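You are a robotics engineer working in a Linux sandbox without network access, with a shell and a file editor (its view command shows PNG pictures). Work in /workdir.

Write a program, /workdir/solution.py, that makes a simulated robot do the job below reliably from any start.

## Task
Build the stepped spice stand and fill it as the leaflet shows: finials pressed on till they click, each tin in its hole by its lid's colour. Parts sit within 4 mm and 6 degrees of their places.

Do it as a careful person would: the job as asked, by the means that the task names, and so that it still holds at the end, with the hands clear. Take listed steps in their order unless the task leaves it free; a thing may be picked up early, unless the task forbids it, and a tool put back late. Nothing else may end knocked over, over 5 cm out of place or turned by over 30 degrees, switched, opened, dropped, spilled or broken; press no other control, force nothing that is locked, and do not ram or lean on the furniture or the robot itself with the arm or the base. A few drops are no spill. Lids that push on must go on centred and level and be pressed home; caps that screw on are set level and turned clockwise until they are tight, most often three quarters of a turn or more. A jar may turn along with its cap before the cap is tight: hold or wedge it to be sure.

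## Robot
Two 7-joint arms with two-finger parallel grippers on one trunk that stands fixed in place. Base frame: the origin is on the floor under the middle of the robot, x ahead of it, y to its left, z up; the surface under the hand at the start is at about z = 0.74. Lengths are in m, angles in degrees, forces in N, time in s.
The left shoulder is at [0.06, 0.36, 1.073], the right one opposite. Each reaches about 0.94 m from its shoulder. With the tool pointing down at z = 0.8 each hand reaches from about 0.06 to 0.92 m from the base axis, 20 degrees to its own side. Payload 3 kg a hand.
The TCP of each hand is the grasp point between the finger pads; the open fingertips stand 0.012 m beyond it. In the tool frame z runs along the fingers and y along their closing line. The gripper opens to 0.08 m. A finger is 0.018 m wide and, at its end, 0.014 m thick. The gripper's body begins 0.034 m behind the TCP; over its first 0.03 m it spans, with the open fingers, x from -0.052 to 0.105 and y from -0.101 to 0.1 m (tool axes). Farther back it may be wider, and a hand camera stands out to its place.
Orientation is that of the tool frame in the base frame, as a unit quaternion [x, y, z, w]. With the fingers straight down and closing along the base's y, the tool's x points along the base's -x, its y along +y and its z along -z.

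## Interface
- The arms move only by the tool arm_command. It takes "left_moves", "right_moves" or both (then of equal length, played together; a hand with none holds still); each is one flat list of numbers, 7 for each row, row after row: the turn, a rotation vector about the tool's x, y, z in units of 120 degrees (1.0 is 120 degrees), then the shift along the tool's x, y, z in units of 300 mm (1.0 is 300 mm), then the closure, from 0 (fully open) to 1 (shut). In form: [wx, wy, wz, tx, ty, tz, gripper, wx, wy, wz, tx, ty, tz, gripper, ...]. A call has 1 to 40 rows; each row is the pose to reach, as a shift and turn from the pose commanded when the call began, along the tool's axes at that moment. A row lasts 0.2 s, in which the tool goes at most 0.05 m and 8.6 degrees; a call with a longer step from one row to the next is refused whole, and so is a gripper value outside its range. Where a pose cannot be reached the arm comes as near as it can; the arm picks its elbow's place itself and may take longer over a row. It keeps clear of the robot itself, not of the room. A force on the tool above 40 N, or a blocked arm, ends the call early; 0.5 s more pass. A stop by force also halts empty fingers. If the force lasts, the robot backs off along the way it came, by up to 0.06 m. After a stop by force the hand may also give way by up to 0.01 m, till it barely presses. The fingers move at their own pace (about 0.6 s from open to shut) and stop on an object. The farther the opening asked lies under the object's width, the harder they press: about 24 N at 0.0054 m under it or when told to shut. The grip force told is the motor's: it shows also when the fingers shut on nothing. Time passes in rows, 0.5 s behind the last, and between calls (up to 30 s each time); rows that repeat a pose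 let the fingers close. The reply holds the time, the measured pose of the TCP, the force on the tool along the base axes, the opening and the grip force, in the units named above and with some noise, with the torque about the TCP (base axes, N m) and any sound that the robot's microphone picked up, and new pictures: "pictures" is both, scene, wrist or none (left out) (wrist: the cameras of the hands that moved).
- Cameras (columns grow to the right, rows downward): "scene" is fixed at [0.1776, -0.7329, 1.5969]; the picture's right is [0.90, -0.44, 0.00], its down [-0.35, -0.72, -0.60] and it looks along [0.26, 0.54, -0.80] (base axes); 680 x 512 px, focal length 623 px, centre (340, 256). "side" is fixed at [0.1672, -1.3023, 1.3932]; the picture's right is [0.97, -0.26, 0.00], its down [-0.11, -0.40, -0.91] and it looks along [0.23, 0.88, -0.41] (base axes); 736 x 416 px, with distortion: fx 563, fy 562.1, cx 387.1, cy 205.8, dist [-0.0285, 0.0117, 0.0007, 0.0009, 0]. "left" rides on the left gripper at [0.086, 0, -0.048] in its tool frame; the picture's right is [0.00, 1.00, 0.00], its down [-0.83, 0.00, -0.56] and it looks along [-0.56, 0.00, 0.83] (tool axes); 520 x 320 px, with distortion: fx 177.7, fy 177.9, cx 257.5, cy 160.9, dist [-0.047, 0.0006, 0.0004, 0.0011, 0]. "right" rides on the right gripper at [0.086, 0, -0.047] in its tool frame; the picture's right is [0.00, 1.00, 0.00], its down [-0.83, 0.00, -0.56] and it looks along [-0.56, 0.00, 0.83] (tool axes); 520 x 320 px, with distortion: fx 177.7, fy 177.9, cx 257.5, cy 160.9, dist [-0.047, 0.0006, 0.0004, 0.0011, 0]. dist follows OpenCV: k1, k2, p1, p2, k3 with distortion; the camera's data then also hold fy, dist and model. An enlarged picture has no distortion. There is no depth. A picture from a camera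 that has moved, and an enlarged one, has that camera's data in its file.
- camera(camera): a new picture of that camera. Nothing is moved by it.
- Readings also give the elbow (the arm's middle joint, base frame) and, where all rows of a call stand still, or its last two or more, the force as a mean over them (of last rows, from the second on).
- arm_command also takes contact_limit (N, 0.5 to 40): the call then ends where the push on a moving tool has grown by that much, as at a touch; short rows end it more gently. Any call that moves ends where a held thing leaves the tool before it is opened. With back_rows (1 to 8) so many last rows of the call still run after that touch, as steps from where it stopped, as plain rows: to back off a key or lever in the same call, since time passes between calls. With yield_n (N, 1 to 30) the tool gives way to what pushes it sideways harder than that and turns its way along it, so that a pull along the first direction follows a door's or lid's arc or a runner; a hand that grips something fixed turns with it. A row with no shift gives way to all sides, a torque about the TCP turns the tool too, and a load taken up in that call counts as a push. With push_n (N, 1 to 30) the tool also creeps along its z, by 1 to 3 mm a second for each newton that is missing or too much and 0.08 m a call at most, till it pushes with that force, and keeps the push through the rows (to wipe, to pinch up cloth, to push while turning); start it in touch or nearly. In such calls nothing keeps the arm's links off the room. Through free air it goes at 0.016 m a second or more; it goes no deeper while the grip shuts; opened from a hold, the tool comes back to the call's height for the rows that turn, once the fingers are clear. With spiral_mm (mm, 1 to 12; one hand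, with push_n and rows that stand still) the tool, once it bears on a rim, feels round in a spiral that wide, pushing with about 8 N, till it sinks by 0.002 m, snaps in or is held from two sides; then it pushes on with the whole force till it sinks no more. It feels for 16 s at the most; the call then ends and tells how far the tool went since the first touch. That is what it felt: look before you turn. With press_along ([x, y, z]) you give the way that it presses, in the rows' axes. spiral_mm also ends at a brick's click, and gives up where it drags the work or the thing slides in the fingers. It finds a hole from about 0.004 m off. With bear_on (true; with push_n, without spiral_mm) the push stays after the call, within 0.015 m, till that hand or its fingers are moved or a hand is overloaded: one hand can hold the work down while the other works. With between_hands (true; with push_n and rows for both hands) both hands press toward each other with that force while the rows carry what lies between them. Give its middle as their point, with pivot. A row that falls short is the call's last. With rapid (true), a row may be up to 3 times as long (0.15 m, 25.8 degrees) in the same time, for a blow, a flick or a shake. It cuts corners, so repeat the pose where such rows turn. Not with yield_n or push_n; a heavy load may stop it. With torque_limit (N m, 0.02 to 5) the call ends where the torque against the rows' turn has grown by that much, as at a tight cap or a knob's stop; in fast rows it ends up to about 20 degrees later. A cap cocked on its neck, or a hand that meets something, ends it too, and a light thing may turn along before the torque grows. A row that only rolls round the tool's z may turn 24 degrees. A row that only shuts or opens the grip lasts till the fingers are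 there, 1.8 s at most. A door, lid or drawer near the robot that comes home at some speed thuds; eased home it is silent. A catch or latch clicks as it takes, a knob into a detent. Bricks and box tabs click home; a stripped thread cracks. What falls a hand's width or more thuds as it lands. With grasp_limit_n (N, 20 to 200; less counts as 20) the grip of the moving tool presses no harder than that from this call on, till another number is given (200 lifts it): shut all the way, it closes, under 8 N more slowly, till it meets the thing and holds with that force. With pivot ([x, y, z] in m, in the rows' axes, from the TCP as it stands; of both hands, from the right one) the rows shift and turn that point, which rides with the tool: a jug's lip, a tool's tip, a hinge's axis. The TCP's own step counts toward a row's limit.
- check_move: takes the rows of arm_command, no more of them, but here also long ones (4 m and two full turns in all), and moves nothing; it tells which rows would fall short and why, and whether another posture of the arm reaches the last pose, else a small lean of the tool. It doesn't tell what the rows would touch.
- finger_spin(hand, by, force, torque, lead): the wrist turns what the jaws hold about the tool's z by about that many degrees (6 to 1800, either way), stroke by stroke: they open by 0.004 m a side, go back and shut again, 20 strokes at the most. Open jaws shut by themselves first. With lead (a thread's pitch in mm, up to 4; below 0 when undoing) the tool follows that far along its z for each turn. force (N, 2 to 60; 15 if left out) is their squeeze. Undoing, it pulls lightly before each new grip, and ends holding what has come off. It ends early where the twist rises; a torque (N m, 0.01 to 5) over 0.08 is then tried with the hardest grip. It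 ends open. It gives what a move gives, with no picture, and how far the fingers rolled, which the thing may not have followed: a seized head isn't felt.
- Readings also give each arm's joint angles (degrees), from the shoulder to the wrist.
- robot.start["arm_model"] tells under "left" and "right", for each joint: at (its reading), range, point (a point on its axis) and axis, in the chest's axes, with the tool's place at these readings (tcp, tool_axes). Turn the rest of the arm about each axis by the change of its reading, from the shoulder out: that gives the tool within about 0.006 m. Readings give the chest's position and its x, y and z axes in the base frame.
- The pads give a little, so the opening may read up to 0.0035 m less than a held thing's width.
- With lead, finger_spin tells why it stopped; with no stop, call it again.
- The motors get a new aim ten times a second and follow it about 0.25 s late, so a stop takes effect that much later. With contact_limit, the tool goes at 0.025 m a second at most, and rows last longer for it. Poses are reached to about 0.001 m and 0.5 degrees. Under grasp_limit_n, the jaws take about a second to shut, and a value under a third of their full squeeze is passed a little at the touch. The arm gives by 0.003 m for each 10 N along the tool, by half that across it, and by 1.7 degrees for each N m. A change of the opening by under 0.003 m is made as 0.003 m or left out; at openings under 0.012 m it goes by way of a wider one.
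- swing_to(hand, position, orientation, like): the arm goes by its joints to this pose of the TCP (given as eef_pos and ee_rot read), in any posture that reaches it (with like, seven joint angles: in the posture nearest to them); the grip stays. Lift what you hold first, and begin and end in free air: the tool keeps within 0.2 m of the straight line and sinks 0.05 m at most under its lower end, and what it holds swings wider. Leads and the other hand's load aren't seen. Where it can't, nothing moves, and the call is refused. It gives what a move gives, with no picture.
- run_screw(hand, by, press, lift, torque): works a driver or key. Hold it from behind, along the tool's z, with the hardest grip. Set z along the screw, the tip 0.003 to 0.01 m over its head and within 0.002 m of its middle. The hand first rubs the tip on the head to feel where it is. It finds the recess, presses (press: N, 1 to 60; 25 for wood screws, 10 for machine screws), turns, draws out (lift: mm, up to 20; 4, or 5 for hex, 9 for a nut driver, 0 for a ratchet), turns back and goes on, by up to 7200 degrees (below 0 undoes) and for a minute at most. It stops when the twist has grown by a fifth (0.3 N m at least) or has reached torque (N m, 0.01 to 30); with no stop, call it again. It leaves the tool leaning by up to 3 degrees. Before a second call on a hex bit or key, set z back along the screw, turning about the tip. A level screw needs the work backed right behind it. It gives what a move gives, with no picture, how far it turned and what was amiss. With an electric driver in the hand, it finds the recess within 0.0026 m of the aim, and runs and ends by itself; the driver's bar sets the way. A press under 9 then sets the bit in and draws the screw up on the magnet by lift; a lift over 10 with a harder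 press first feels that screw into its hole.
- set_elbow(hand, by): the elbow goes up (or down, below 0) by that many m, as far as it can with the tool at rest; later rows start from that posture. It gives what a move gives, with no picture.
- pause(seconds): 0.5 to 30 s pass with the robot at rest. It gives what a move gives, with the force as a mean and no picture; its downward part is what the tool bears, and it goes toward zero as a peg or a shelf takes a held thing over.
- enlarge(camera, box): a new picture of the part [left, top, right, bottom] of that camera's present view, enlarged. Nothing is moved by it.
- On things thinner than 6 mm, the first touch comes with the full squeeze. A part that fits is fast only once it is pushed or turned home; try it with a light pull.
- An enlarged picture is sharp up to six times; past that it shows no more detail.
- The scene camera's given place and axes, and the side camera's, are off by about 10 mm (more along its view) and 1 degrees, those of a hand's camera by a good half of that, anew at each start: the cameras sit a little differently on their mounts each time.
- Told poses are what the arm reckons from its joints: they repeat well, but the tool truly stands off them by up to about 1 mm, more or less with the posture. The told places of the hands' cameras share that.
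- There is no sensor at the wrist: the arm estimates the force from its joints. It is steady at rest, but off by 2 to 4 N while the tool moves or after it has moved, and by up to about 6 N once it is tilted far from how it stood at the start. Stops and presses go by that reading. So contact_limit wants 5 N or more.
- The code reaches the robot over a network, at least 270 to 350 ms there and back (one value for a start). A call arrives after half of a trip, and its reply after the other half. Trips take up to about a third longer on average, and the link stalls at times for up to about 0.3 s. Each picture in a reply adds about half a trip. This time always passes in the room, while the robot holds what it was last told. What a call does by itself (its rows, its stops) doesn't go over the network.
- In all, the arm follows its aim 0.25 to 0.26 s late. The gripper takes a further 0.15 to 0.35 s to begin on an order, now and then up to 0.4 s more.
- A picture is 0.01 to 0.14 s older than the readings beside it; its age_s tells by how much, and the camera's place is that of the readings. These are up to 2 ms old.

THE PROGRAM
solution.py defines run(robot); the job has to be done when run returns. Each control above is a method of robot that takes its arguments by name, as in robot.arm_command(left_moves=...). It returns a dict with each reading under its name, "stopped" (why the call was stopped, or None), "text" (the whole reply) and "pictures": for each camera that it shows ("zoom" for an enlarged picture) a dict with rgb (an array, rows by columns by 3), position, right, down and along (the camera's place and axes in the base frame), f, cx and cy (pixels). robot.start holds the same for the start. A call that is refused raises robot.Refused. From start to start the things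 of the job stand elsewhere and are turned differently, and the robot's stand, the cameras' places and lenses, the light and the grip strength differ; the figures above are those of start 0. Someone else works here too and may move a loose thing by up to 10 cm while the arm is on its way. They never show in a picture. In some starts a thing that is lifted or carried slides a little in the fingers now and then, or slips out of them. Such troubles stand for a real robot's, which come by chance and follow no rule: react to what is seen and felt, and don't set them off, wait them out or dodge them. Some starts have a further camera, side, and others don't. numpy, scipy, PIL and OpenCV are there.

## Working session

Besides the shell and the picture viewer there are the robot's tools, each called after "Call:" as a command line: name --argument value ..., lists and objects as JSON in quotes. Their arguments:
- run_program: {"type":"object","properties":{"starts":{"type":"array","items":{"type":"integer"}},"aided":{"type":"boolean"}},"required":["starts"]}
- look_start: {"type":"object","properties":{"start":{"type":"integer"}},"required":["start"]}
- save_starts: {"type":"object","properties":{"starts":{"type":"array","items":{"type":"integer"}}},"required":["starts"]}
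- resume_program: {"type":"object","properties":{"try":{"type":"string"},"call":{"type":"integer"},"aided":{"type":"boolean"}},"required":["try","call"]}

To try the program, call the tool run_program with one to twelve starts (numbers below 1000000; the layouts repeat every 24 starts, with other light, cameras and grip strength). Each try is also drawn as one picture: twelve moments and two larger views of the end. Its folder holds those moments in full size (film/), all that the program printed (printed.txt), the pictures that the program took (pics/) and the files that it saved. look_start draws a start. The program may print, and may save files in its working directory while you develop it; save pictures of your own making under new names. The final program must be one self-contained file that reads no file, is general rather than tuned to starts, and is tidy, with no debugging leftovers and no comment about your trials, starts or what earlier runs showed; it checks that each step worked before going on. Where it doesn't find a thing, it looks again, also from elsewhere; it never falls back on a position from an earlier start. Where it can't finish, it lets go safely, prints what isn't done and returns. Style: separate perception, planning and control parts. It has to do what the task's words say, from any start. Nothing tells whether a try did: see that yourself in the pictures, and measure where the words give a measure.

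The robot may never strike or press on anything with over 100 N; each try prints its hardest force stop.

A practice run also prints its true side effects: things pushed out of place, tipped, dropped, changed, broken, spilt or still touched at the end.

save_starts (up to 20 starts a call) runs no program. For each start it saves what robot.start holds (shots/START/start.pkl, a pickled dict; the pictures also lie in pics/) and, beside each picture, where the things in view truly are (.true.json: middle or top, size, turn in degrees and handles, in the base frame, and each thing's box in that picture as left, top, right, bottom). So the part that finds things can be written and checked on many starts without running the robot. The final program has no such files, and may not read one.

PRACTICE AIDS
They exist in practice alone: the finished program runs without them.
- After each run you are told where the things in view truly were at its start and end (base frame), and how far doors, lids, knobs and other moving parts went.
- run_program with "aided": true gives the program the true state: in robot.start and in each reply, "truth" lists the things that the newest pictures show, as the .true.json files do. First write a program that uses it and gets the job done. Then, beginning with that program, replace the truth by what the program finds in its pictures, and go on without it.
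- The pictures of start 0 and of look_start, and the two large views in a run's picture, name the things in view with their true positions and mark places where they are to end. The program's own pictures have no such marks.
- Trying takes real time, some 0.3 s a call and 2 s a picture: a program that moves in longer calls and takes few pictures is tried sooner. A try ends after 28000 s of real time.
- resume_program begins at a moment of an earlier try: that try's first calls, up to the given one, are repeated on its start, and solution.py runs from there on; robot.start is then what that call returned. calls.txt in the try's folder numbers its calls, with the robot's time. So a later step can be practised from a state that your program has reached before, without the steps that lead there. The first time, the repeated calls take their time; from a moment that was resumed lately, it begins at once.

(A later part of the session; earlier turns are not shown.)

```bash
cd /workdir/dev; cat src/00_geometry.py src/10_models.py
```

```text
"""Build the stepped spice stand and fill it as its leaflet shows.

The file has six parts: geometry, models of the things, perception, planning, control and the job.
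Poses are 4 x 4 matrices in the base frame; lengths are in metres and angles in degrees.
"""
from contextlib import suppress
from dataclasses import dataclass, field, replace
from functools import cache, cached_property
from itertools import compress, islice, pairwise, product

import cv2
import numpy as np
from scipy.optimize import linear_sum_assignment
from scipy.spatial import KDTree
from scipy.spatial.transform import Rotation

# ======================================================================================
# Geometry
# ======================================================================================

MM = 0.001
UP = np.array([0.0, 0.0, 1.0])


def frame(position=(0, 0, 0), rotation=None):
    pose = np.eye(4)
    pose[:3, 3] = position
    if rotation is not None:
        pose[:3, :3] = rotation
    return pose


def shift(x=0.0, y=0.0, z=0.0):
    return frame((x, y, z))


def turn(x=0.0, y=0.0, z=0.0):
    """The pose that turns by the rotation vector (x, y, z)."""
    return frame(rotation=Rotation.from_rotvec([x, y, z], degrees=True).as_matrix())


def inverse(pose):
    return np.linalg.inv(pose)


def transform(pose, points):
    return np.asarray(points) @ pose[:3, :3].T + pose[:3, 3]


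def place_of(pose):
    return pose[:3, 3]


def turn_vector(pose):
    return Rotation.from_matrix(pose[:3, :3]).as_rotvec(degrees=True)


def norm(vectors):
    return np.linalg.norm(vectors, axis=-1)


def unit(vectors):
    return vectors / np.maximum(norm(vectors), 1e-12)[..., None]


def wrap(angle, period=360.0):
    return (angle + period / 2) % period - period / 2


def bearing(vector):
    return float(np.degrees(np.arctan2(vector[1], vector[0])))


def angle_between(a, b):
    return float(np.degrees(np.arccos(np.clip(unit(a) @ unit(b), -1, 1))))


def swing(a, b):
    """The least turn that takes direction a to direction b."""
    return turn(*unit(np.cross(a, b)) * angle_between(a, b))


def lean_of(pose):
    return angle_between(pose[:3, 2], UP)


def heading_of(pose):
    """The turn about the vertical that remains once the pose is set level."""
    return bearing((swing(pose[:3, 2], UP) @ pose)[:3, 0])


def pose_gap(a, b):
    """Distance and angle between two poses."""
    return norm(place_of(a) - place_of(b)), norm(turn_vector(inverse(a) @ b))


FINGERS_DOWN = turn(y=180)


def tool_pose(position, heading, tilt=0.0):
    """Fingers down, the hand's camera looking towards `heading`; `tilt` raises the camera's side."""
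    return frame(position) @ turn(z=heading) @ turn(y=tilt) @ FINGERS_DOWN


# ======================================================================================
# Models of the things (their figures in millimetres)
# ======================================================================================

def spaced(low, high, step):
    """The middles of equal pieces of a span, none longer than `step`."""
    count = max(1, int(np.ceil((high - low) / step)))
    return low + (np.arange(count) + 0.5) * (high - low) / count


def outline(x0, x1, y0, y1, z):
    corners = [(x0, y0, z), (x1, y0, z), (x1, y1, z), (x0, y1, z)]
    return list(zip(corners, corners[1:] + corners[:1]))


def box_edges(x0, x1, y0, y1, z0, z1):
    uprights = [((x, y, z0), (x, y, z1)) for x in (x0, x1) for y in (y0, y1)]
    return outline(x0, x1, y0, y1, z0) + outline(x0, x1, y0, y1, z1) + uprights


class Shape:
    """A rigid thing: the solids that it fills and the edges that a camera sees on it.

    boxes and slots: (x0, x1, y0, y1, z0, z1); rods and bores: upright (x, y, radius, z0, z1);
    balls: (z, radius); lines: pairs of points; rings: level circles (x, y, z, radius).
    `period` is the turn about z after which it looks the same, 0 for a round thing.
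    `skin` names its colour, which it has all over or within the box `patch`.
    """

    def __init__(self, name, skin, period, boxes=(), rods=(), balls=(), slots=(), bores=(), lines=(), rings=(),
                 step=4.0, patch=(-999, 999) * 3):
        self.name, self.skin, self.period, self.step = name, skin, period, step * MM
        self.boxes, self.rods, self.balls, self.slots, self.bores, self.lines, self.rings, self.patch = (
            np.array(items, float) * MM for items in (boxes, rods, balls, slots, bores, lines, rings, patch))
        ends = [(b[0::2], b[1::2]) for b in self.boxes]
        ends += [((x - r, y - r, z0), (x + r, y + r, z1)) for x, y, r, z0, z1 in self.rods]
        ends += [((-r, -r, z - r), (r, r, z + r)) for z, r in self.balls]
        self.low, self.high = np.min(ends, axis=(0, 1)), np.max(ends, axis=(0, 1))
        self.middle = (self.low + self.high) / 2
        self.radius = norm(self.high - self.low) / 2
        self.corners = np.array(list(product(*zip(self.low, self.high))))
        self.box_corners = np.array([corner for low, high in ends for corner in product(*zip(low, high))])

    @cached_property
    def creases(self):
        """Points and directions along the edges that don't depend on the viewpoint."""
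        points, ways = [np.empty((0, 3))], [np.empty((0, 3))]
        for a, b in self.lines:
            along = spaced(0, norm(b - a), self.step)[:, None]
            points.append(a + along * unit(b - a))
            ways.append(np.tile(unit(b - a), (len(along), 1)))
        for x, y, z, r in self.rings:
            t = spaced(0, 2 * np.pi, min(self.step / r, 0.5))
            points.append(np.c_[x + r * np.cos(t), y + r * np.sin(t), np.full(len(t), z)])
            ways.append(np.c_[-np.sin(t), np.cos(t), 0 * t])
        return np.vstack(points), np.vstack(ways)

    def contour(self, eye):
        """Points and directions along all edges and outlines as seen from `eye`, hidden or not."""
        points, ways = [self.creases[0]], [self.creases[1]]
        for x, y, r, z0, z1 in self.rods:
            offset = eye[:2] - (x, y)
            if norm(offset) > 1.5 * r:
                z = spaced(z0, z1, min(self.step, 2.5 * MM))
                for t in np.radians(bearing(offset)) + np.arccos(r / norm(offset)) * np.array([1, -1]):
                    points.append(np.c_[0 * z + x + r * np.cos(t), 0 * z + y + r * np.sin(t), z])
                    ways.append(np.tile(UP, (len(z), 1)))
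        for z, r in self.balls:
            sight = eye - z * UP
            near = min(r / norm(sight), 0.9)
            a = unit(np.cross(sight, [0.3, 0.9, 0.1]))
            b = np.cross(unit(sight), a)
            t = spaced(0, 2 * np.pi, self.step / r)[:, None]
            rim = z * UP + r * near * unit(sight) + r * np.sqrt(1 - near ** 2) * (np.cos(t) * a + np.sin(t) * b)
            free = ~self.hides(rim, 2 * rim - eye, 0.3 * MM)
            points.append(rim[free])
            ways.append((np.cos(t) * b - np.sin(t) * a)[free])
        return np.vstack(points), np.vstack(ways)

    @cached_property
    def surface(self):
        """Points spread over the outside."""
        step, points = 1.5 * self.step, []
        for box in self.boxes:
            spans = [spaced(box[2 * i], box[2 * i + 1], step) for i in range(3)]
            for i in range(3):
                points += product(*spans[:i], box[2 * i:2 * i + 2], *spans[i + 1:])
        for x, y, r, z0, z1 in self.rods:
            circle = [(np.cos(t), np.sin(t)) for t in spaced(0, 2 * np.pi, min(step / r, 1.0))]
            points += [(x + r * c, y + r * s, z) for c, s in circle for z in spaced(z0, z1, step)]
            points += [(x + k * r * c, y + k * r * s, z) for c, s in circle for k in (0.4, 0.8) for z in (z0, z1)]
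        for z, r in self.balls:
            points += list(z * UP + r * unit(np.array(list(product(spaced(-1, 1, 0.5), repeat=3)))))
        points = np.array(points)
        return points[np.abs(self.distance(points)) < 0.2 * MM]

    @cached_property
    def bulk(self):
        """Points over the outside and, at half height, inside."""
        core = np.vstack([self.surface[::4] * (1, 1, 0) + self.middle * UP, self.middle])
        return np.vstack([self.surface, core[self.distance(core) < -3 * MM]])

    @cached_property
    def skin_points(self):
        points = self.surface[((self.surface >= self.patch[0::2]) & (self.surface <= self.patch[1::2])).all(axis=1)]
        return np.random.default_rng(0).permutation(points)[:300]

    def distance(self, points):
        """Signed distance of points from the solid, below zero inside."""
        def outside(excess):
            return norm(np.maximum(excess, 0)) + np.minimum(excess.max(axis=1), 0)

        def from_box(box):
            return outside(np.maximum(box[0::2] - points, points - box[1::2]))

        def from_rod(rod):
            x, y, r, z0, z1 = rod
            return outside(np.c_[norm(points[:, :2] - (x, y)) - r, np.maximum(z0 - points[:, 2], points[:, 2] - z1)])

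        solids = [*map(from_box, self.boxes), *map(from_rod, self.rods)]
        solids += [norm(points - z * UP) - r for z, r in self.balls]
        hollows = [*map(from_box, self.slots), *map(from_rod, self.bores)]
        return np.max([np.min(solids, axis=0)] + [-gap for gap in hollows], axis=0)

    def hides(self, points, eye, shrink):
        """Which points lie behind the solid, taken `shrink` smaller all round, as seen from `eye`."""
        rays = eye - points + 1e-12
        hidden = np.zeros(len(points), bool)

        def crosses(enter, leave):
            return (enter < leave) & (leave > 0) & (enter < 1)

        def through_round(offset, ray, r):
            a, b = (ray * ray).sum(axis=1), (offset * ray).sum(axis=1)
            root = np.sqrt(np.maximum(b * b - a * ((offset * offset).sum(axis=1) - r * r), 0))
            return (-b - root) / a, (-b + root) / a

        for box in self.boxes:
            t0, t1 = (box[0::2] + shrink - points) / rays, (box[1::2] - shrink - points) / rays
            hidden |= crosses(np.minimum(t0, t1).max(axis=1), np.maximum(t0, t1).min(axis=1))
        for x, y, r, z0, z1 in self.rods:
            enter, leave = through_round(points[:, :2] - (x, y), rays[:, :2], r - shrink)
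            t0, t1 = (z0 + shrink - points[:, 2]) / rays[:, 2], (z1 - shrink - points[:, 2]) / rays[:, 2]
            hidden |= crosses(np.maximum(enter, np.minimum(t0, t1)), np.minimum(leave, np.maximum(t0, t1)))
        for z, r in self.balls:
            hidden |= crosses(*through_round(points - z * UP, rays, r - shrink))
        return hidden


# The stand's frame: origin under the plinth's middle, x towards the high step, y along the rails.
PLINTH_TOP, SLOT_FLOOR, SLOT_Y, ROW_X, RISER_PIN_Y, RISER_PIN = 20, 8, 137, 31, 76.5, 14
LOW_STEP, HIGH_STEP, SIDE_PIN, RISER_HEIGHT, RAIL_HEIGHT, TIN_HEIGHT = 42, 77, 18, 35, 9, 80
HOLE_YS = (102, 51, 0, -51, -102)
FINIAL_BALL, FINIAL_HEIGHT, TIN_RADIUS = 14, 23.5, 18.3
TABLE_Z, MAT_Z, FINGERTIPS = 0.740, 0.752, 0.012

PLINTH = Shape(
    "plinth", "wood", 360,
    boxes=[(-75, 75, -160, 160, 0, PLINTH_TOP)],
    rods=[(ROW_X, y, 4, PLINTH_TOP, PLINTH_TOP + RISER_PIN) for y in (-RISER_PIN_Y, RISER_PIN_Y)],
    slots=[(-62.8, 62.8, y - 8.8, y + 8.8, SLOT_FLOOR, 50) for y in (-SLOT_Y, SLOT_Y)],
    lines=box_edges(-75, 75, -160, 160, 0, PLINTH_TOP)
    + [line for y in (-SLOT_Y, SLOT_Y) for line in outline(-62.8, 62.8, y - 8.8, y + 8.8, PLINTH_TOP)],
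    rings=[(ROW_X, y, PLINTH_TOP + RISER_PIN - 0.3, 3.8) for y in (-RISER_PIN_Y, RISER_PIN_Y)], step=5)

SIDE = Shape(
    "stepped side", "wood", 360,
    boxes=[(-62, 62, -8, 8, 0, LOW_STEP), (0, 62, -8, 8, 0, HIGH_STEP)],
    rods=[(-ROW_X, 0, 4, LOW_STEP, LOW_STEP + SIDE_PIN), (ROW_X, 0, 4, HIGH_STEP, HIGH_STEP + SIDE_PIN)],
    lines=outline(-61.8, 61.8, -8, 8, 0) + outline(-61.8, 0, -8, 8, LOW_STEP) + outline(0, 61.8, -8, 8, HIGH_STEP)
    + [((x, y, z0), (x, y, z1)) for y in (-8, 8)
       for x, z0, z1 in ((-61.8, 0, LOW_STEP), (0, LOW_STEP, HIGH_STEP), (61.8, 0, HIGH_STEP))],
    rings=[(-ROW_X, 0, LOW_STEP + SIDE_PIN - 0.4, 3.9), (ROW_X, 0, HIGH_STEP + SIDE_PIN - 0.4, 3.9)], step=3)

RISER = Shape(
    "riser block", "wood", 180,
    boxes=[(-28, 28, -126, 126, 0, RISER_HEIGHT)],
    bores=[(0, y, 4.6, -20, 60) for y in (-RISER_PIN_Y, RISER_PIN_Y)],
    lines=box_edges(-28, 28, -126, 126, 0, RISER_HEIGHT),
    rings=[(0, y, z, 4.6) for y in (-RISER_PIN_Y, RISER_PIN_Y) for z in (0, RISER_HEIGHT)])

RAIL_HOLES = [(y, 19) for y in HOLE_YS] + [(-SLOT_Y, 4.55), (SLOT_Y, 4.55)]
RAIL = Shape(
    "holed rail", "wood", 180,
    boxes=[(-28, 28, -149, 149, 0, RAIL_HEIGHT)],
    bores=[(0, y, r, -30, 40) for y, r in RAIL_HOLES],
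    lines=box_edges(-28, 28, -149, 149, 0, RAIL_HEIGHT),
    rings=[(0, y, z, r) for y, r in RAIL_HOLES for z in (0, RAIL_HEIGHT)])

FINIAL = Shape(
    "finial", "dark wood", 0,
    rods=[(0, 0, 8.7, 0, 10)], balls=[(FINIAL_BALL, 9.5)], rings=[(0, 0, 0, 8.7), (0, 0, 0, 4.45)],
    step=1.5, patch=(-6, 6, -6, 6, -1, 30))

TIN = Shape(
    "tin", "label", 0,
    rods=[(0, 0, 18.2, 0, TIN_HEIGHT)],
    rings=[(0, 0, 0.2, 17.95), (0, 0, 79.8, 18.05)] + [(0, 0, z, TIN_RADIUS) for z in (12.6, 17.5, 54.5, 62.6, 65.7)],
    step=3, patch=(-20, 20, -20, 20, 19, 53))

# The leaflet's frame lies in the middle of its picture of the stand from above, which is drawn to this scale.
DRAWN = 0.457
LEAFLET = Shape(
    "leaflet", "wood", 360,
    boxes=[(-48, 249, -109, 311, -7, 0)],
    lines=outline(*DRAWN * np.array([-75, 75, -160, 160]), 0),
    rings=[(DRAWN * x, DRAWN * y, 0, DRAWN * TIN_RADIUS) for x in (-ROW_X, ROW_X) for y in HOLE_YS],
    step=4, patch=(-32, 32, -71, 71, -1, 1))


@dataclass(eq=False)
class Thing:
    shape: Shape
    pose: np.ndarray
    colour: str = ""

    @property
    def name(self):
        return f"{self.colour} {self.shape.name}".strip()

    @property
    def middle(self):
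        return transform(self.pose, self.shape.middle)

    @property
    def corners(self):
        return transform(self.pose, self.shape.corners)

    @property
    def surface(self):
        return transform(self.pose, self.shape.surface)

    def distance(self, points):
        return self.shape.distance(transform(inverse(self.pose), points))

    def hides(self, points, eye, shrink):
        back = inverse(self.pose)
        return self.shape.hides(transform(back, points), transform(back, eye), shrink)

    def near(self, other):
        """Whether the two are close enough that they might touch."""
        return norm(self.middle - other.middle) < self.shape.radius + other.shape.radius

    def lies_over(self, other):
        """Whether some of this thing is in the other or above it."""
        return self is not other and other.hides(self.surface, other.middle - 100 * UP, 3 * MM).any()


@cache
def gripper_shape(opening_mm, whole):
    """The hand in its tool frame: body and fingers and, if `whole`, also plug, camera and wrist."""
    boxes = [(-22, 22, -103, 103, -45, -34), (-31, 31, -104, 104, -125, -45)]
    if whole:
        boxes += [(-55, -30, -17, 17, -100, -40), (68, 110, -16, 16, -82, -36), (30, 70, -8, 8, -105, -70),
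                  (-48, 48, -48, 48, -230, -105)]
    for x, inner, outer, z0, z1 in ((9, 0, 15, -6, 12), (10, 0, 20, -12, -6), (12, 8, 27, -34, -12)):
        a, b = opening_mm / 2 + inner, opening_mm / 2 + outer
        boxes += [(-x, x, a, b, z0, z1), (-x, x, -b, -a, z0, z1)]
    return Shape("gripper", "", 360, boxes=boxes)


def gripper(pose, opening, whole=True):
    return Thing(gripper_shape(round(opening / MM), whole), pose)


# The forearm's end: z along the axis of the sixth joint, whose housing stands out to one side, x towards the elbow.
FOREARM = Shape("forearm", "", 360, rods=[(0, 0, 55, -56, 125)], boxes=[(0, 150, -40, 40, -40, 125)])
UPPER_ARM_LENGTH, FOREARM_LENGTH, FOREARM_KINK, WRIST_BACK, WRIST_ASIDE = 0.3266, 0.3928, 12.1, 0.207, 0.088
```

```bash
cd /workdir/dev; cat src/40_planning.py
```

```text
# ======================================================================================
# Planning: the stand's places, grips, clearance and routes
# ======================================================================================

@dataclass(eq=False)
class Seat:
    """A part's place in the stand.

    entry: how far above that place the part meets its guide; fall: how far above it the part may be let go;
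    guides: the seats whose parts guide it, each with the point where; thing: the part, once it sits there.
    """
    name: str
    shape: Shape
    point: tuple
    entry: float
    fall: float = 0.0
    guides: tuple = ()
    colour: str = ""
    thing: Thing = None

    @property
    def pose(self):
        return frame(np.array(self.point) * MM)

    @property
    def guided(self):
        return bool(self.guides) and all(seat.thing for seat, _ in self.guides)

    def goal(self, plinth):
        """Where the part has to go, by the poses in which its guides truly stand."""
        if not self.guided:
            return plinth.pose @ self.pose
        planned = np.array([point for _, point in self.guides]) * MM
        found = np.array([transform(inverse(plinth.pose) @ seat.facing(plinth) @ inverse(seat.pose), point)
                          for (seat, _), point in zip(self.guides, planned)])
        skew = wrap(bearing(found[-1] - found[0]) - bearing(planned[-1] - planned[0]))
        return plinth.pose @ self.pose @ shift(*(found - planned).mean(axis=0)[:2]) @ turn(z=skew)

    def suits(self, thing):
        return thing.shape is self.shape and thing.colour == self.colour

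    def holds(self, thing, plinth):
        """Whether a part sits here. A tin may seem farther off, as it is either in its hole or far from it."""
        goal = self.goal(plinth)
        distance, angle = pose_gap(nearest_alike(thing.pose, self.shape, goal), goal)
        return distance < (6 if self.shape is TIN else 3) * MM and angle < 4

    def facing(self, plinth):
        """The seated part's pose, of all that look alike the one that faces as the plinth does."""
        return nearest_alike(self.thing.pose, self.shape, plinth.pose)


def nearest_alike(pose, shape, model):
    """`pose`, turned about its own z as near to `model` as the shape's symmetry allows."""
    twist = heading_of(inverse(pose) @ model)
    return pose @ turn(z=twist - wrap(twist, shape.period) if shape.period else twist)


def stand_seats(colours):
    """All places in the leaflet's order; `colours` are the lids' of the back row and then of the front row."""
    ends = {"left": SLOT_Y, "right": -SLOT_Y}
    rows = {"front": (-ROW_X, SLOT_FLOOR + LOW_STEP), "back": (ROW_X, SLOT_FLOOR + HIGH_STEP)}
    floors = {"front": PLINTH_TOP, "back": PLINTH_TOP + RISER_HEIGHT}
    slot_depth, pin_left = (PLINTH_TOP - SLOT_FLOOR) * MM, (SIDE_PIN - RAIL_HEIGHT) * MM
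    sides = {end: Seat(f"{end} side", SIDE, (0, y, SLOT_FLOOR), slot_depth) for end, y in ends.items()}
    riser = Seat("riser", RISER, (ROW_X, 0, PLINTH_TOP), RISER_PIN * MM)
    rails, finials, tins = {}, [], []
    for row, (x, z) in rows.items():
        pins = {end: (sides[end], (x, y, z + SIDE_PIN)) for end, y in ends.items()}
        rails[row] = Seat(f"{row} rail", RAIL, (x, 0, z), SIDE_PIN * MM, 6 * MM, tuple(pins.values()))
        finials += [Seat(f"{row} {end} finial", FINIAL, (x, y, z + RAIL_HEIGHT), pin_left, guides=(pins[end],))
                    for end, y in ends.items()]
    for (row, y), colour in zip(product(("back", "front"), HOLE_YS), colours):
        x, z = rows[row]
        hole, depth = (rails[row], (x, y, z + RAIL_HEIGHT)), (z + RAIL_HEIGHT - floors[row]) * MM
        tins.append(Seat(f"{colour} tin", TIN, (x, y, floors[row]), depth, 12 * MM, (hole,), colour))
    return [*sides.values(), riser, *rails.values(), *finials, *tins]


@dataclass(eq=False)
class Grip:
    """The tool's pose in a thing's frame, the width between the pads, and how wide they open to come and go."""
    pose: np.ndarray
    width: float
    wide: float
    cost: float

    @property
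    def leans(self):
        return lean_of(self.pose @ FINGERS_DOWN) > 1

    @classmethod
    def at(cls, point, heading, width, gap, cost=0.0, tilt=0.0, roll=0.0):
        pose = frame(np.array(point) * MM) @ turn(x=roll) @ tool_pose((0, 0, 0), heading, tilt)
        return cls(pose, width * MM, (width + 2 * gap) * MM, cost)


BOTH = (1, -1)
GRIPS = {
    SIDE: [
        # from above, by the high step's faces or by its ends
        Grip.at((12, 0, 66), 0, 16, 6), Grip.at((12, 0, 66), 180, 16, 6, 1),
        *(Grip.at((31, 0, 66), 90 * way, 62, 6, 3) for way in BOTH),
        # at a slant, to stand it up when it lies
        *(Grip.at((31, -10 * way, 58), 90 * way, 62, 6, 2, -45) for way in BOTH),
        # across the high or the low step, to shift it as it lies
        *(Grip.at((31, -6 * way, 54), 90 * way * flip, 62, 6, 2, -90 * flip) for way in BOTH for flip in BOTH),
        *(Grip.at((x, -6 * way, 21), heading, 42, 6, 3, 0, 90 * way)
          for x in (-13, -49) for way in BOTH for heading in (0, 180)),
    ],
    RISER: [
        # across its middle or, when it has fallen, wherever there is room
        Grip.at((0, 0, 23), 90, 56, 7),
        *(Grip.at((0, y, 29), 90, 56, 6, 2 + abs(y) / 15, tilt)
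          for y in (-60, -30, 0, 30, 60) for tilt in (-35, -10, 10, 35)),
    ],
    # through two of its holes
    RAIL: [Grip.at((0, y, 14.2), 0, 66, 6, abs(y) / 25) for y in (0, -51, 51)],
    FINIAL: [
        # by its ball: from above, at a slant, or as it lies
        Grip.at((0, 0, FINIAL_BALL + 3), 0, 18.9, 6), Grip.at((-6.5, 0, FINIAL_BALL + 3), 0, 18.9, 6, 2, -45),
        *(Grip.at((0, 0, FINIAL_BALL + 4), 0, 18.9, 6, 3, tilt) for tilt in (-25, 30)),
        *(Grip.at((-4 * flip, 0, FINIAL_BALL), 0, 18.9, 5, 2, -90 * flip) for flip in BOTH),
    ],
    TIN: [
        # from above, at a slant to stand it up, or as it lies
        *(Grip.at((0, 0, z), 0, 36.6, 6, cost) for z, cost in ((64, 0), (70, 0.3), (77, 0.8))),
        *(Grip.at((x, 0, 65), 0, 36.6, 6, 2 - x / 9, -45) for x in (0, -9)),
        *(Grip.at((-6.5 * flip, 0, z), 0, 36.6, 5, 2 + abs(z - 40) / 30, -90 * flip)
          for z in (40, 14, 66, 4, 76) for flip in BOTH),
    ],
}
TOPPLING_GRIPS = [Grip.at((-22, y, RISER_HEIGHT / 2), 0, RISER_HEIGHT, 6, abs(y) / 30, -90, 90 * way)
                  for y in (0, -50, 50, -100, 100) for way in BOTH]
RELEASE_GAP, ROLL_STROKE = 3 * MM, 32 * MM


class Arm:
    """What one arm can reach, and how its wrist winds on the way. It keeps away from the poses in `shunned`."""

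    def __init__(self, name, chest):
        side = 1 if name == "left" else -1
        self.name, self.side, self.shoulder = name, side, np.array(chest) + (0.06, 0.36 * side, 0)
        self.at_ease, self.parked = tool_pose((0.45, 0.3 * side, 1.14), 0), tool_pose((0.36, 0.56 * side, 1.08), 0)
        self.shunned = []

    def stretch(self, pose):
        """How far the wrist stands from the shoulder."""
        wrist = place_of(pose) - WRIST_BACK * pose[:3, 2] - self.shoulder
        along = wrist @ pose[:3, 2]
        return np.hypot(np.sqrt(wrist @ wrist - along ** 2) - WRIST_ASIDE, along)

    def forearm(self, pose):
        """The forearm's end as it lies if the elbow stands straight up; the true one may be some 3 cm off."""
        fingers = pose[:3, 2]
        behind = place_of(pose) - WRIST_BACK * fingers - self.shoulder
        back = -unit(behind * (1, 1, 0))
        for _ in range(3):
            wrist = behind + WRIST_ASIDE * unit(back - (back @ fingers) * fingers)
            span = norm(wrist)
            corner = (FOREARM_LENGTH ** 2 + span ** 2 - UPPER_ARM_LENGTH ** 2) / (2 * FOREARM_LENGTH * span)
            slope = np.arccos(np.clip(corner, -1, 1)) - np.arcsin(wrist[2] / span) + np.radians(FOREARM_KINK)
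            back = np.sin(slope) * UP - np.cos(slope) * unit(wrist * (1, 1, 0))
        axis = self.side * unit(np.cross(back, fingers))
        return Thing(FOREARM, frame(self.shoulder + wrist, np.column_stack([back, np.cross(axis, back), axis])))

    def winding(self, pose):
        """How far the last joint stands from the middle of its range."""
        return wrap(heading_of(pose @ FINGERS_DOWN) - bearing(place_of(pose) - self.shoulder) + 45 * self.side)

    def effort(self, pose):
        """How awkward a pose is; infinite if it is out of reach. A leaning wrist takes over some of the winding."""
        lean = angle_between(pose[:3, 2], -UP)
        if lean > 52 or any(np.less(pose_gap(pose, other), (0.04, 25)).all() for other in self.shunned):
            return np.inf
        winding, far, near = abs(self.winding(pose)), self.stretch(pose), self.stretch(shift(z=45 * MM) @ pose)
        if far > 0.70 or near < 0.18 or winding > 140 + 0.6 * lean:
            return np.inf
        return (winding / 130) ** 2 + max(0.0, far - 0.66, 0.217 - near) / 0.02 + 8 * abs(pose[2, 1])

    def way(self, start, end, stride, twist):
        """Poses from start to end in steps no longer than these, never through the stop of the last joint."""
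        def numbers(pose):
            heading = self.winding(pose) + bearing(place_of(pose) - self.shoulder) - 45 * self.side
            return np.r_[place_of(pose), turn_vector(swing(UP, -pose[:3, 2]))[:2], heading]

        a, b = numbers(start), numbers(end)
        lean = np.radians(max(norm(a[3:5]), norm(b[3:5])))
        angle = norm((b - a)[3:]) * np.sqrt(1 + np.sin(lean / 2))  # leaning and turning add up
        count = 1 + int(max(norm((b - a)[:3]) / stride, angle / twist))
        return [frame(n[:3]) @ turn(n[3], n[4]) @ turn(z=n[5]) @ FINGERS_DOWN for n in np.linspace(a, b, count + 1)[1:]]


class Clearance:
    """How far a hand, and what it carries, stays from the things and the ground."""

    SAG = 12 * MM  # room under a load, in case it slides in the fingers
    AMPLE = 80 * MM  # room round the forearm, whose place is known only roughly
    OVER_STAND = (0.1, 0.185)  # half the area in which a round thing, if it fell, would bounce off the stand

    def __init__(self, scene, *apart):
        clouds = (thing.surface for thing in scene.others(*apart))
        self.scene, self.clouds = scene, [(cloud, cloud.min(axis=0), cloud.max(axis=0)) for cloud in clouds]

    def from_things(self, body, within=13 * MM):
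        corners = transform(body.pose, body.shape.box_corners)
        low, high = corners.min(axis=0) - within, corners.max(axis=0) + within
        clouds = [cloud[cloud[:, 2] > low[2]] for cloud, start, end in self.clouds
                  if (start < high).all() and (end > low).all()]
        local = transform(inverse(body.pose), np.vstack([np.empty((0, 3))] + clouds))
        near = local[((local > body.shape.low - within) & (local < body.shape.high + within)).all(axis=1)]
        return body.shape.distance(near).min(initial=within)

    def from_ground(self, body):
        corners = transform(body.pose, body.shape.box_corners)
        on_mat = self.scene.inside_mat(corners) > -5 * MM if self.scene.mat else True
        return (corners[:, 2] - np.where(on_mat, MAT_Z, TABLE_Z)).min()

    def from_forearm(self, arm, tool):
        """Room round the forearm, up to what is ample. Only with a leaning hand does it come down among the things."""
        return self.from_things(arm.forearm(tool), self.AMPLE) if lean_of(tool @ FINGERS_DOWN) > 10 else self.AMPLE

    def cost(self, arm, tool, opening):
        """What speaks against the hand standing there; infinite if it can't."""
        hand, effort = gripper(tool, opening), arm.effort(tool)
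        if effort == np.inf or self.from_ground(hand) < -MM or (gap := self.from_things(hand)) < 1.2 * MM:
            return np.inf
        room = self.from_forearm(arm, tool) / self.AMPLE
        return effort + 3 * max(0.0, 1 - gap / (8 * MM)) ** 2 + 6 * (1 - room) ** 2 if room > 0.5 else np.inf

    def bypass(self, arm, start, end):
        """Stops on a way round the stand and at it from behind, if that keeps a load from over the stand for longer."""
        def risk(stops):
            above = (abs(np.linspace(stops[:-1], stops[1:], 30)) < self.OVER_STAND).all(axis=-1).mean(axis=0)
            return norm(np.diff(stops, axis=0)) @ (1 + 4 * above)

        plinth, straight = self.scene.stand[0].pose, arm.way(start, end, 15 * MM, 8)
        a, b = transform(inverse(plinth), [place_of(start), place_of(end)])[:, :2]
        x, y = np.add(self.OVER_STAND, 30 * MM)
        stops = np.array(min([a, b], [a, (x, b[1]), b], [a, (x, np.clip(a[1], -y, y)), (x, b[1]), b], key=risk))
        along, height = np.cumsum(norm(np.diff(stops, axis=0))), min(start[2, 3], end[2, 3])
        turns = [straight[int(len(straight) * done / along[-1])][:3, :3] for done in along[:len(stops) - 2]]
        poses = [frame((*transform(plinth, (*stop, 0))[:2], height), axes) for stop, axes in zip(stops[1:], turns)]
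        return poses if all(arm.effort(shift(z=0.97 - height) @ pose) < 3 for pose in poses) else []

    def route(self, arm, start, end, opening, load=None):
        """Corners of a way from start to end: up, across at the lowest height that is free, and down."""
        def blocked(tool):
            bodies = [gripper(tool, opening)]
            if load:
                bodies += [Thing(load.thing.shape, shift(z=-sag) @ tool @ load.pose) for sag in (0, self.SAG)]
            gap = min(min(self.from_things(body), self.from_ground(body)) for body in bodies)
            return gap < 12 * MM or self.from_forearm(arm, tool) < 0.7 * self.AMPLE

        stops = self.bypass(arm, start, end) if load and load.thing.shape.period == 0 else []
        if not stops and not any(map(blocked, [start] + arm.way(start, end, 15 * MM, 8))):
            return [end]
        height, corners = min(start[2, 3], end[2, 3]), []
        for leg in pairwise([start, *stops, end]):
            for pose in [leg[0]] + arm.way(*leg, 15 * MM, 8):
                while height < 1.12 and blocked(shift(z=height - pose[2, 3]) @ pose):
                    height += 6 * MM
            corners += [shift(z=max(0.0, height - pose[2, 3])) @ pose for pose in leg]
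        return corners + [end]


def backed_off(tool, thing, distance):
    """The tool drawn back from a thing: square to its upper face or, if it is round, to the closing line."""
    axes = np.vstack([thing.pose[:3, :3].T, -thing.pose[:3, :3].T])
    way = axes[np.argmax(axes[:, 2])] if thing.shape.period else unit(UP - tool[2, 1] * tool[:3, 1])
    return shift(*distance * way) @ tool


@cache
def alike_turns(shape):
    return [turn(z=angle) for angle in range(0, 360, shape.period or 15)]


def best_stance(clearance, arm, pose, shape, hold, opening, fall=0.0):
    """The cheapest tool pose, with its cost, that holds a thing as `hold` at `pose` or at most `fall` above it."""
    tools = [pose @ spin @ hold for spin in alike_turns(shape)]
    efforts, best = [arm.effort(tool) for tool in tools], (np.inf, tools[0])
    for k, rise in product(np.argsort(efforts), np.arange(0, fall + 0.1 * MM, 2 * MM)):
        if efforts[k] + rise / (5 * MM) < best[0] - 0.05:
            tool = shift(z=rise) @ tools[k]
            best = min(best, (clearance.cost(arm, tool, opening) + rise / (5 * MM), tool), key=lambda option: option[0])
    return best


@dataclass
class Transfer:
    """How an arm takes a thing, and where its tool stands to set it down."""
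    cost: float
    arm: Arm
    thing: Thing
    grip: Grip
    take: np.ndarray
    leave: np.ndarray


def cheapest(plans):
    return min((plan for plan in plans if plan and plan.cost < np.inf), key=lambda plan: plan.cost, default=None)


class Planner:
    """Plans for one loose thing; `qualms` tells what speaks against an arm and a grip."""

    def __init__(self, scene, arms, thing, qualms, *gone):
        self.scene, self.arms, self.thing, self.qualms = scene, arms, thing, qualms
        self.clearance, self.grips = Clearance(scene, thing, *gone), GRIPS[thing.shape]
        self.leaning = [grip for grip in self.grips if grip.leans]
        # Only a finial is seated by a leaning hand: it is too low to be stood up on the mat first.
        self.seating = [grip for grip in self.grips if thing.shape is FINIAL or not grip.leans]

    def take(self, arm, grip, pose):
        return best_stance(self.clearance, arm, pose, self.thing.shape, grip.pose, grip.wide)

    def leave(self, arm, grip, pose, fall=0.0):
        return best_stance(self.clearance, arm, pose, self.thing.shape, grip.pose, grip.width + 2 * RELEASE_GAP, fall)

    def transfer(self, goals, grips, fall=0.0):
        """The best way to bring the thing to one of the goals in one of the grips, or None."""
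        best = None
        for arm, grip in product(self.arms, grips):
            base = grip.cost + self.qualms(arm, grip)
            if best is None or base < best.cost:
                cost, take = self.take(arm, grip, self.thing.pose)
                for goal in goals:
                    so_far = base + cost + arm.stretch(take) + 3 * norm(place_of(goal) - place_of(self.thing.pose))
                    if so_far < (best.cost if best else np.inf):
                        more, leave = self.leave(arm, grip, goal, fall)
                        best = cheapest([best, Transfer(so_far + more, arm, self.thing, grip, take, leave)])
        return best

    def to_seat(self, seat):
        return self.transfer([seat.goal(self.scene.stand[0])], self.seating, seat.fall)

    def detour(self, seat):
        """The best way to a free spot from which the thing can go on: standing if may be, else lying the right way."""
        def able(grips, goals, fall=0.0):
            return [(arm, grip) for arm, grip in product(self.arms, grips)
                    if any(self.leave(arm, grip, goal, fall)[0] < np.inf for goal in goals)]

        def handy(rest, ways):
            spots = (spot for spot in self.free_spots(rest) if any(self.take(*way, spot)[0] < 5 for way in ways))
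            return list(islice(spots, 25))

        onward = able(self.seating, [seat.goal(self.scene.stand[0])], seat.fall)
        standing = handy(0, onward)
        if (plan := self.transfer(standing, self.grips)) or not self.leaning:
            return plan
        onward += able(self.leaning, standing)
        lying = [rest for rest, (pose, _) in enumerate(RESTS[seat.shape]) if abs(lean_of(pose) - 90) < 5]
        return self.transfer([spot for rest in lying for spot in handy(rest, onward)], self.leaning)

    def aside(self):
        """The best way to any free spot, upright."""
        return self.transfer(self.free_spots(0), self.seating)

    def hemmed_in_by(self, other):
        """Whether the thing could be gripped if another one near it weren't there."""
        if other is self.thing or other.distance(self.thing.surface).min() > 30 * MM:
            return False
        freed = Planner(self.scene, self.arms, self.thing, self.qualms, other)
        return any(freed.take(arm, grip, self.thing.pose)[0] < np.inf for arm, grip in product(self.arms, self.grips))

    def free_spots(self, rest):
        """Poses in which the thing could rest on the mat or the plinth: many near where it is, fewer farther off."""
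        scene, shape, plinth, spots = self.scene, self.thing.shape, self.scene.stand[0], []
        points = np.vstack([other.surface[::2] for other in scene.others(self.thing)])
        floors = [(scene.mat.pose, scene.mat.shape.high[:2])] if scene.mat else []
        floors.append((plinth.pose @ shift(z=PLINTH_TOP * MM), (0.075, 0.125)))
        for floor, half in floors:
            local = transform(inverse(floor), points)
            taken = KDTree(local[local[:, 2] > 4 * MM, :2])
            grid = np.array(list(product(*(spaced(-h, h, 20 * MM) for h in half))))
            for heading in range(0, 360, 45 if rest or shape.period else 360):
                pose = turn(z=heading) @ stencil(shape, rest)[0]
                feet = grid[:, None] + transform(pose, shape.surface[::1 + len(shape.surface) // 80])[:, :2]
                free = (abs(feet) < half).all(axis=(1, 2)) & (taken.query(feet)[0].min(axis=1) > 14 * MM)
                spots += [floor @ shift(x, y) @ pose for x, y in grid[free]]
        spots.sort(key=lambda spot: norm(place_of(spot) - self.thing.middle))
        ranks = {len(spots) * k ** 2 // 90 ** 2 for k in range(90)}
        return [spot for rank, spot in enumerate(spots) if rank in ranks]

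    def topple(self):
        """The best way to tip the riser from its narrow side so far that it falls flat, if may be to the free side."""
        def tipped(axis, angle):
            edge = thing.middle - RISER.high[0] * UP + RISER.middle[2] * np.cross(axis, UP)
            return Thing(RISER, frame(edge) @ turn(*angle * axis) @ frame(-edge) @ thing.pose)

        thing = self.thing
        if thing.shape is not RISER or lean_of(thing.pose) < 75:
            return None
        axes = sorted(np.outer(BOTH, thing.pose[:3, 1]), key=lambda axis: -self.clearance.from_things(tipped(axis, 90)))
        return next(filter(None, (self.transfer([tipped(axis, 40).pose], TOPPLING_GRIPS) for axis in axes)), None)

    def roll(self):
        """The best way to roll a lying round thing a little towards the free side, under the shut fingertips."""
        thing, clearance, plans = self.thing, self.clearance, []
        if thing.shape.period or lean_of(thing.pose) < 75 or thing.lies_over(self.scene.stand[0]):
            return None
        across, top = unit(np.cross(thing.pose[:3, 2], UP)), thing.middle + thing.shape.high[0] * UP
        stroke = max((shift(*side * ROLL_STROKE * across) for side in BOTH),
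                     key=lambda move: clearance.from_things(Thing(thing.shape, move @ thing.pose), 0.12))
        for arm, heading, tilt in product(self.arms, range(0, 360, 30), (0, -12, 12, -25, 25)):
            touch = tool_pose(top, heading, tilt) @ shift(z=-FINGERTIPS)
            cost = sum(clearance.cost(arm, tool, 0.0) for tool in (touch, stroke @ touch))
            cost += abs(tilt) / 10 + abs(touch[:3, 0] @ across)
            plans.append(Transfer(cost, arm, thing, None, touch, stroke @ touch))
        return cheapest(plans)
```

```bash
cd /workdir/dev; cat src/50_control.py
```

```text
# ======================================================================================
# Control: one hand and its camera
# ======================================================================================

class Trouble(Exception):
    """A step did not work; `place` is where to look for what went wrong."""

    def __init__(self, text, place=None):
        super().__init__(text)
        self.place = place


@dataclass
class Load:
    """A held thing, its pose in the tool frame, its width between the pads, and the pose it was taken from.

    clung: how often it has stayed on a finger when the hand opened.
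    """
    thing: Thing
    pose: np.ndarray
    width: float
    origin: np.ndarray
    clung: int = 0


class Aim:
    """The pose last commanded, from which all moves count.

    No reading tells it and every landing scatters round it, so a Kalman filter estimates it from the landings.
    """
    SCATTER = np.diag(1 / stiffness((0.4, 0.4, 0.5, 0.25, 0.25, 0.25)))

    def __init__(self, pose):
        self.pose, self.doubt = pose, 9 * self.SCATTER

    def move_to(self, pose):
        carry = np.eye(6)
        carry[:3, 3:] = np.cross(place_of(pose) - place_of(self.pose), np.eye(3))
        self.pose, self.doubt = pose, carry @ self.doubt @ carry.T + 0.03 * self.SCATTER

    def learn(self, landing):
        miss = np.r_[place_of(landing) - place_of(self.pose), np.radians(turn_vector(landing @ inverse(self.pose)))]
        gain = self.doubt @ np.linalg.inv(self.doubt + self.SCATTER)
        step = small_motion(gain @ miss)
        self.pose = frame(place_of(self.pose) + place_of(step), step[:3, :3] @ self.pose[:3, :3])
        self.doubt = self.doubt - gain @ self.doubt


class Hand:
    """One arm with its gripper and camera."""

    FULL_OPENING, ROWS = 0.08, 20

    def __init__(self, robot, name):
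        self.robot, self.name, self.arm = robot, name, Arm(name, robot.start["chest position"])
        self.load, self.closure, self.clicked = None, 0.0, False
        self.read(robot.start)
        self.posture = [float(angle) for angle in robot.start[f"{name}_joint angles"]]
        self.aim, self.lens = Aim(self.pose), robot.start["pictures"][name]
        self.eye = Eye(inverse(self.pose) @ camera_pose(self.lens))

    def read(self, reply):
        self.pose = frame(reply[f"{self.name}_eef_pos"], Rotation.from_quat(reply[f"{self.name}_ee_rot"]).as_matrix())
        self.opening = reply[f"{self.name}_gripper_width"]
        if self.load:
            self.load.thing.pose = self.pose @ self.load.pose

    def poses_along(self, corners, stride, twist):
        """Poses from the aim along straight lines between the corners, in steps no longer than these."""
        poses = [self.aim.pose]
        for corner in corners:
            poses += self.arm.way(poses[-1], corner, stride, twist)
        return poses[1:]

    def moves(self, poses):
        """The poses as the robot takes them: as rows that count from the aim, and may turn past half a circle."""
        rows, spin = [], np.zeros(3)
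        for step in (inverse(self.aim.pose) @ pose for pose in poses):
            short = turn_vector(step)
            spin = min(short, short - 360 * unit(short), key=lambda vector: norm(vector - spin))
            rows += [*spin / 120, *place_of(step) / 0.3, self.closure]
        return {f"{self.name}_moves": [float(number) for number in rows]}

    def reaches(self, corners):
        """Whether the arm would get round the corners from its present posture; nothing moves."""
        try:
            return "fall short" not in self.robot.check_move(**self.moves(self.poses_along(corners, 0.2, 35)))["text"]
        except self.robot.Refused:  # too long to be checked
            return True

    def follow(self, poses, **options):
        """Pass through the poses, a row each. Returns the last reply; it tells if the way was cut short."""
        for first in range(0, len(poses), self.ROWS):
            part = poses[first:first + self.ROWS]
            try:
                reply = self.robot.arm_command(**self.moves(part), **options)
            except self.robot.Refused as refusal:
                raise Trouble(f"a move was refused: {refusal}", place_of(self.pose)) from refusal
            self.read(reply)
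            self.clicked |= any(sound in str(reply.get("heard", "")) for sound in ("snap", "click"))
            self.aim.move_to(part[-1])
            distance, angle = pose_gap(self.pose, part[-1])
            if reply["stopped"] or "push_n" in options or distance > 8 * MM or angle > 4:
                self.aim = Aim(self.pose)
                break
        if self.load and self.opening < self.load.width - 6 * MM:
            raise Trouble(f"the {self.load.thing.name} slipped out of the fingers", self.load.thing.middle)
        return reply

    def travel(self, corners, stride=45 * MM):
        """Move through free air, along straight lines between the corners."""
        poses = self.poses_along(corners, min(stride, 35 * MM) if self.load else stride, 8)
        stopped = self.follow(poses + poses[-1:])["stopped"]
        distance, angle = pose_gap(self.pose, corners[-1])
        if stopped:
            raise Trouble(f"the {self.name} hand was stopped: {stopped}", place_of(self.pose))
        if distance > 8 * MM or angle > 4:
            self.untangle()
            raise Trouble(f"the {self.name} arm fell short", place_of(corners[-1]))
        self.aim.learn(self.pose)

    def untangle(self):
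        """Lift the hand as far as it goes, and swing the arm by its joints into a posture like its first."""
        for _ in range(5):
            self.follow([shift(z=min(30 * MM, 1.1 - self.pose[2, 3])) @ self.pose])
        goal = self.arm.at_ease
        with suppress(self.robot.Refused):
            self.read(self.robot.swing_to(hand=self.name, position=place_of(goal).tolist(), like=self.posture,
                                          orientation=Rotation.from_matrix(goal[:3, :3]).as_quat().tolist()))
        self.aim = Aim(self.pose)

    def creep(self, corners, stride, limit):
        """Move slowly along straight lines between the corners, and stop at a push of `limit`."""
        return self.follow(self.poses_along(corners, stride, 2), contact_limit=limit)

    def feel_in(self):
        """Push lightly and, if the held part doesn't sink, feel round for the hole that it has just missed."""
        height = self.pose[2, 3]
        way = {"press_along": (-self.aim.pose[2, :3]).tolist()} if lean_of(self.pose @ FINGERS_DOWN) > 10 else {}
        self.follow([self.aim.pose] * 4, push_n=8, **way)
        if self.pose[2, 3] > height - 3 * MM:
            self.follow([self.aim.pose] * 3, push_n=9, spiral_mm=3, **way)

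    def set_opening(self, width):
        self.closure = float(np.clip(1 - width / self.FULL_OPENING, 0, 1))
        self.follow([self.aim.pose] * 2)

    def grip(self, load):
        """Shut the fingers, and tell whether they have the thing between them."""
        self.set_opening(0.0)
        self.load = load if -5 * MM < self.opening - load.width < 3 * MM else None
        return self.load is load

    def carried_off(self, load):
        """Whether a thing that was let go has come along on a finger; if so, it is gripped again."""
        return self.grip(replace(load, clung=load.clung + 1))

    def look(self, points):
        """An enlarged picture of the part of the camera's view in which the points lie."""
        local = transform(inverse(self.pose @ self.eye.mount @ self.eye.correction), points)
        slopes = local[:, :2] / np.maximum(local[:, 2:], 0.01)
        r = np.minimum(norm(slopes), 2.2)[:, None]
        k1, k2 = self.lens["dist"][:2]
        bent = unit(slopes) * r * (1 + k1 * r ** 2 + k2 * r ** 4)
        pixels = bent * self.lens["f"] + (self.lens["cx"], self.lens["cy"])
        size = np.array(self.lens["rgb"].shape[1::-1])
        low = np.clip(pixels.min(axis=0), 0, size - 20)
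        high = np.clip(pixels.max(axis=0), low + 20, size)
        picture = self.robot.enlarge(camera=self.name, box=[int(n) for n in (*low, *high)])["pictures"]["zoom"]
        view = View(picture, self.eye, self.opening)
        if self.load:
            self.load.thing.pose = view.tool @ self.load.pose
        return view

    def stance_to_see(self, camera, heading, tilt):
        """The tool pose that puts the camera at a point, or as near to it as the arm reaches."""
        pose = tool_pose((0, 0, 0), heading, tilt)
        pose = frame(camera - place_of(pose @ self.eye.mount)) @ pose
        while self.arm.stretch(pose) > 0.68:
            pose = shift(*0.01 * unit(self.arm.shoulder - place_of(pose))[:2]) @ pose
        return pose
```

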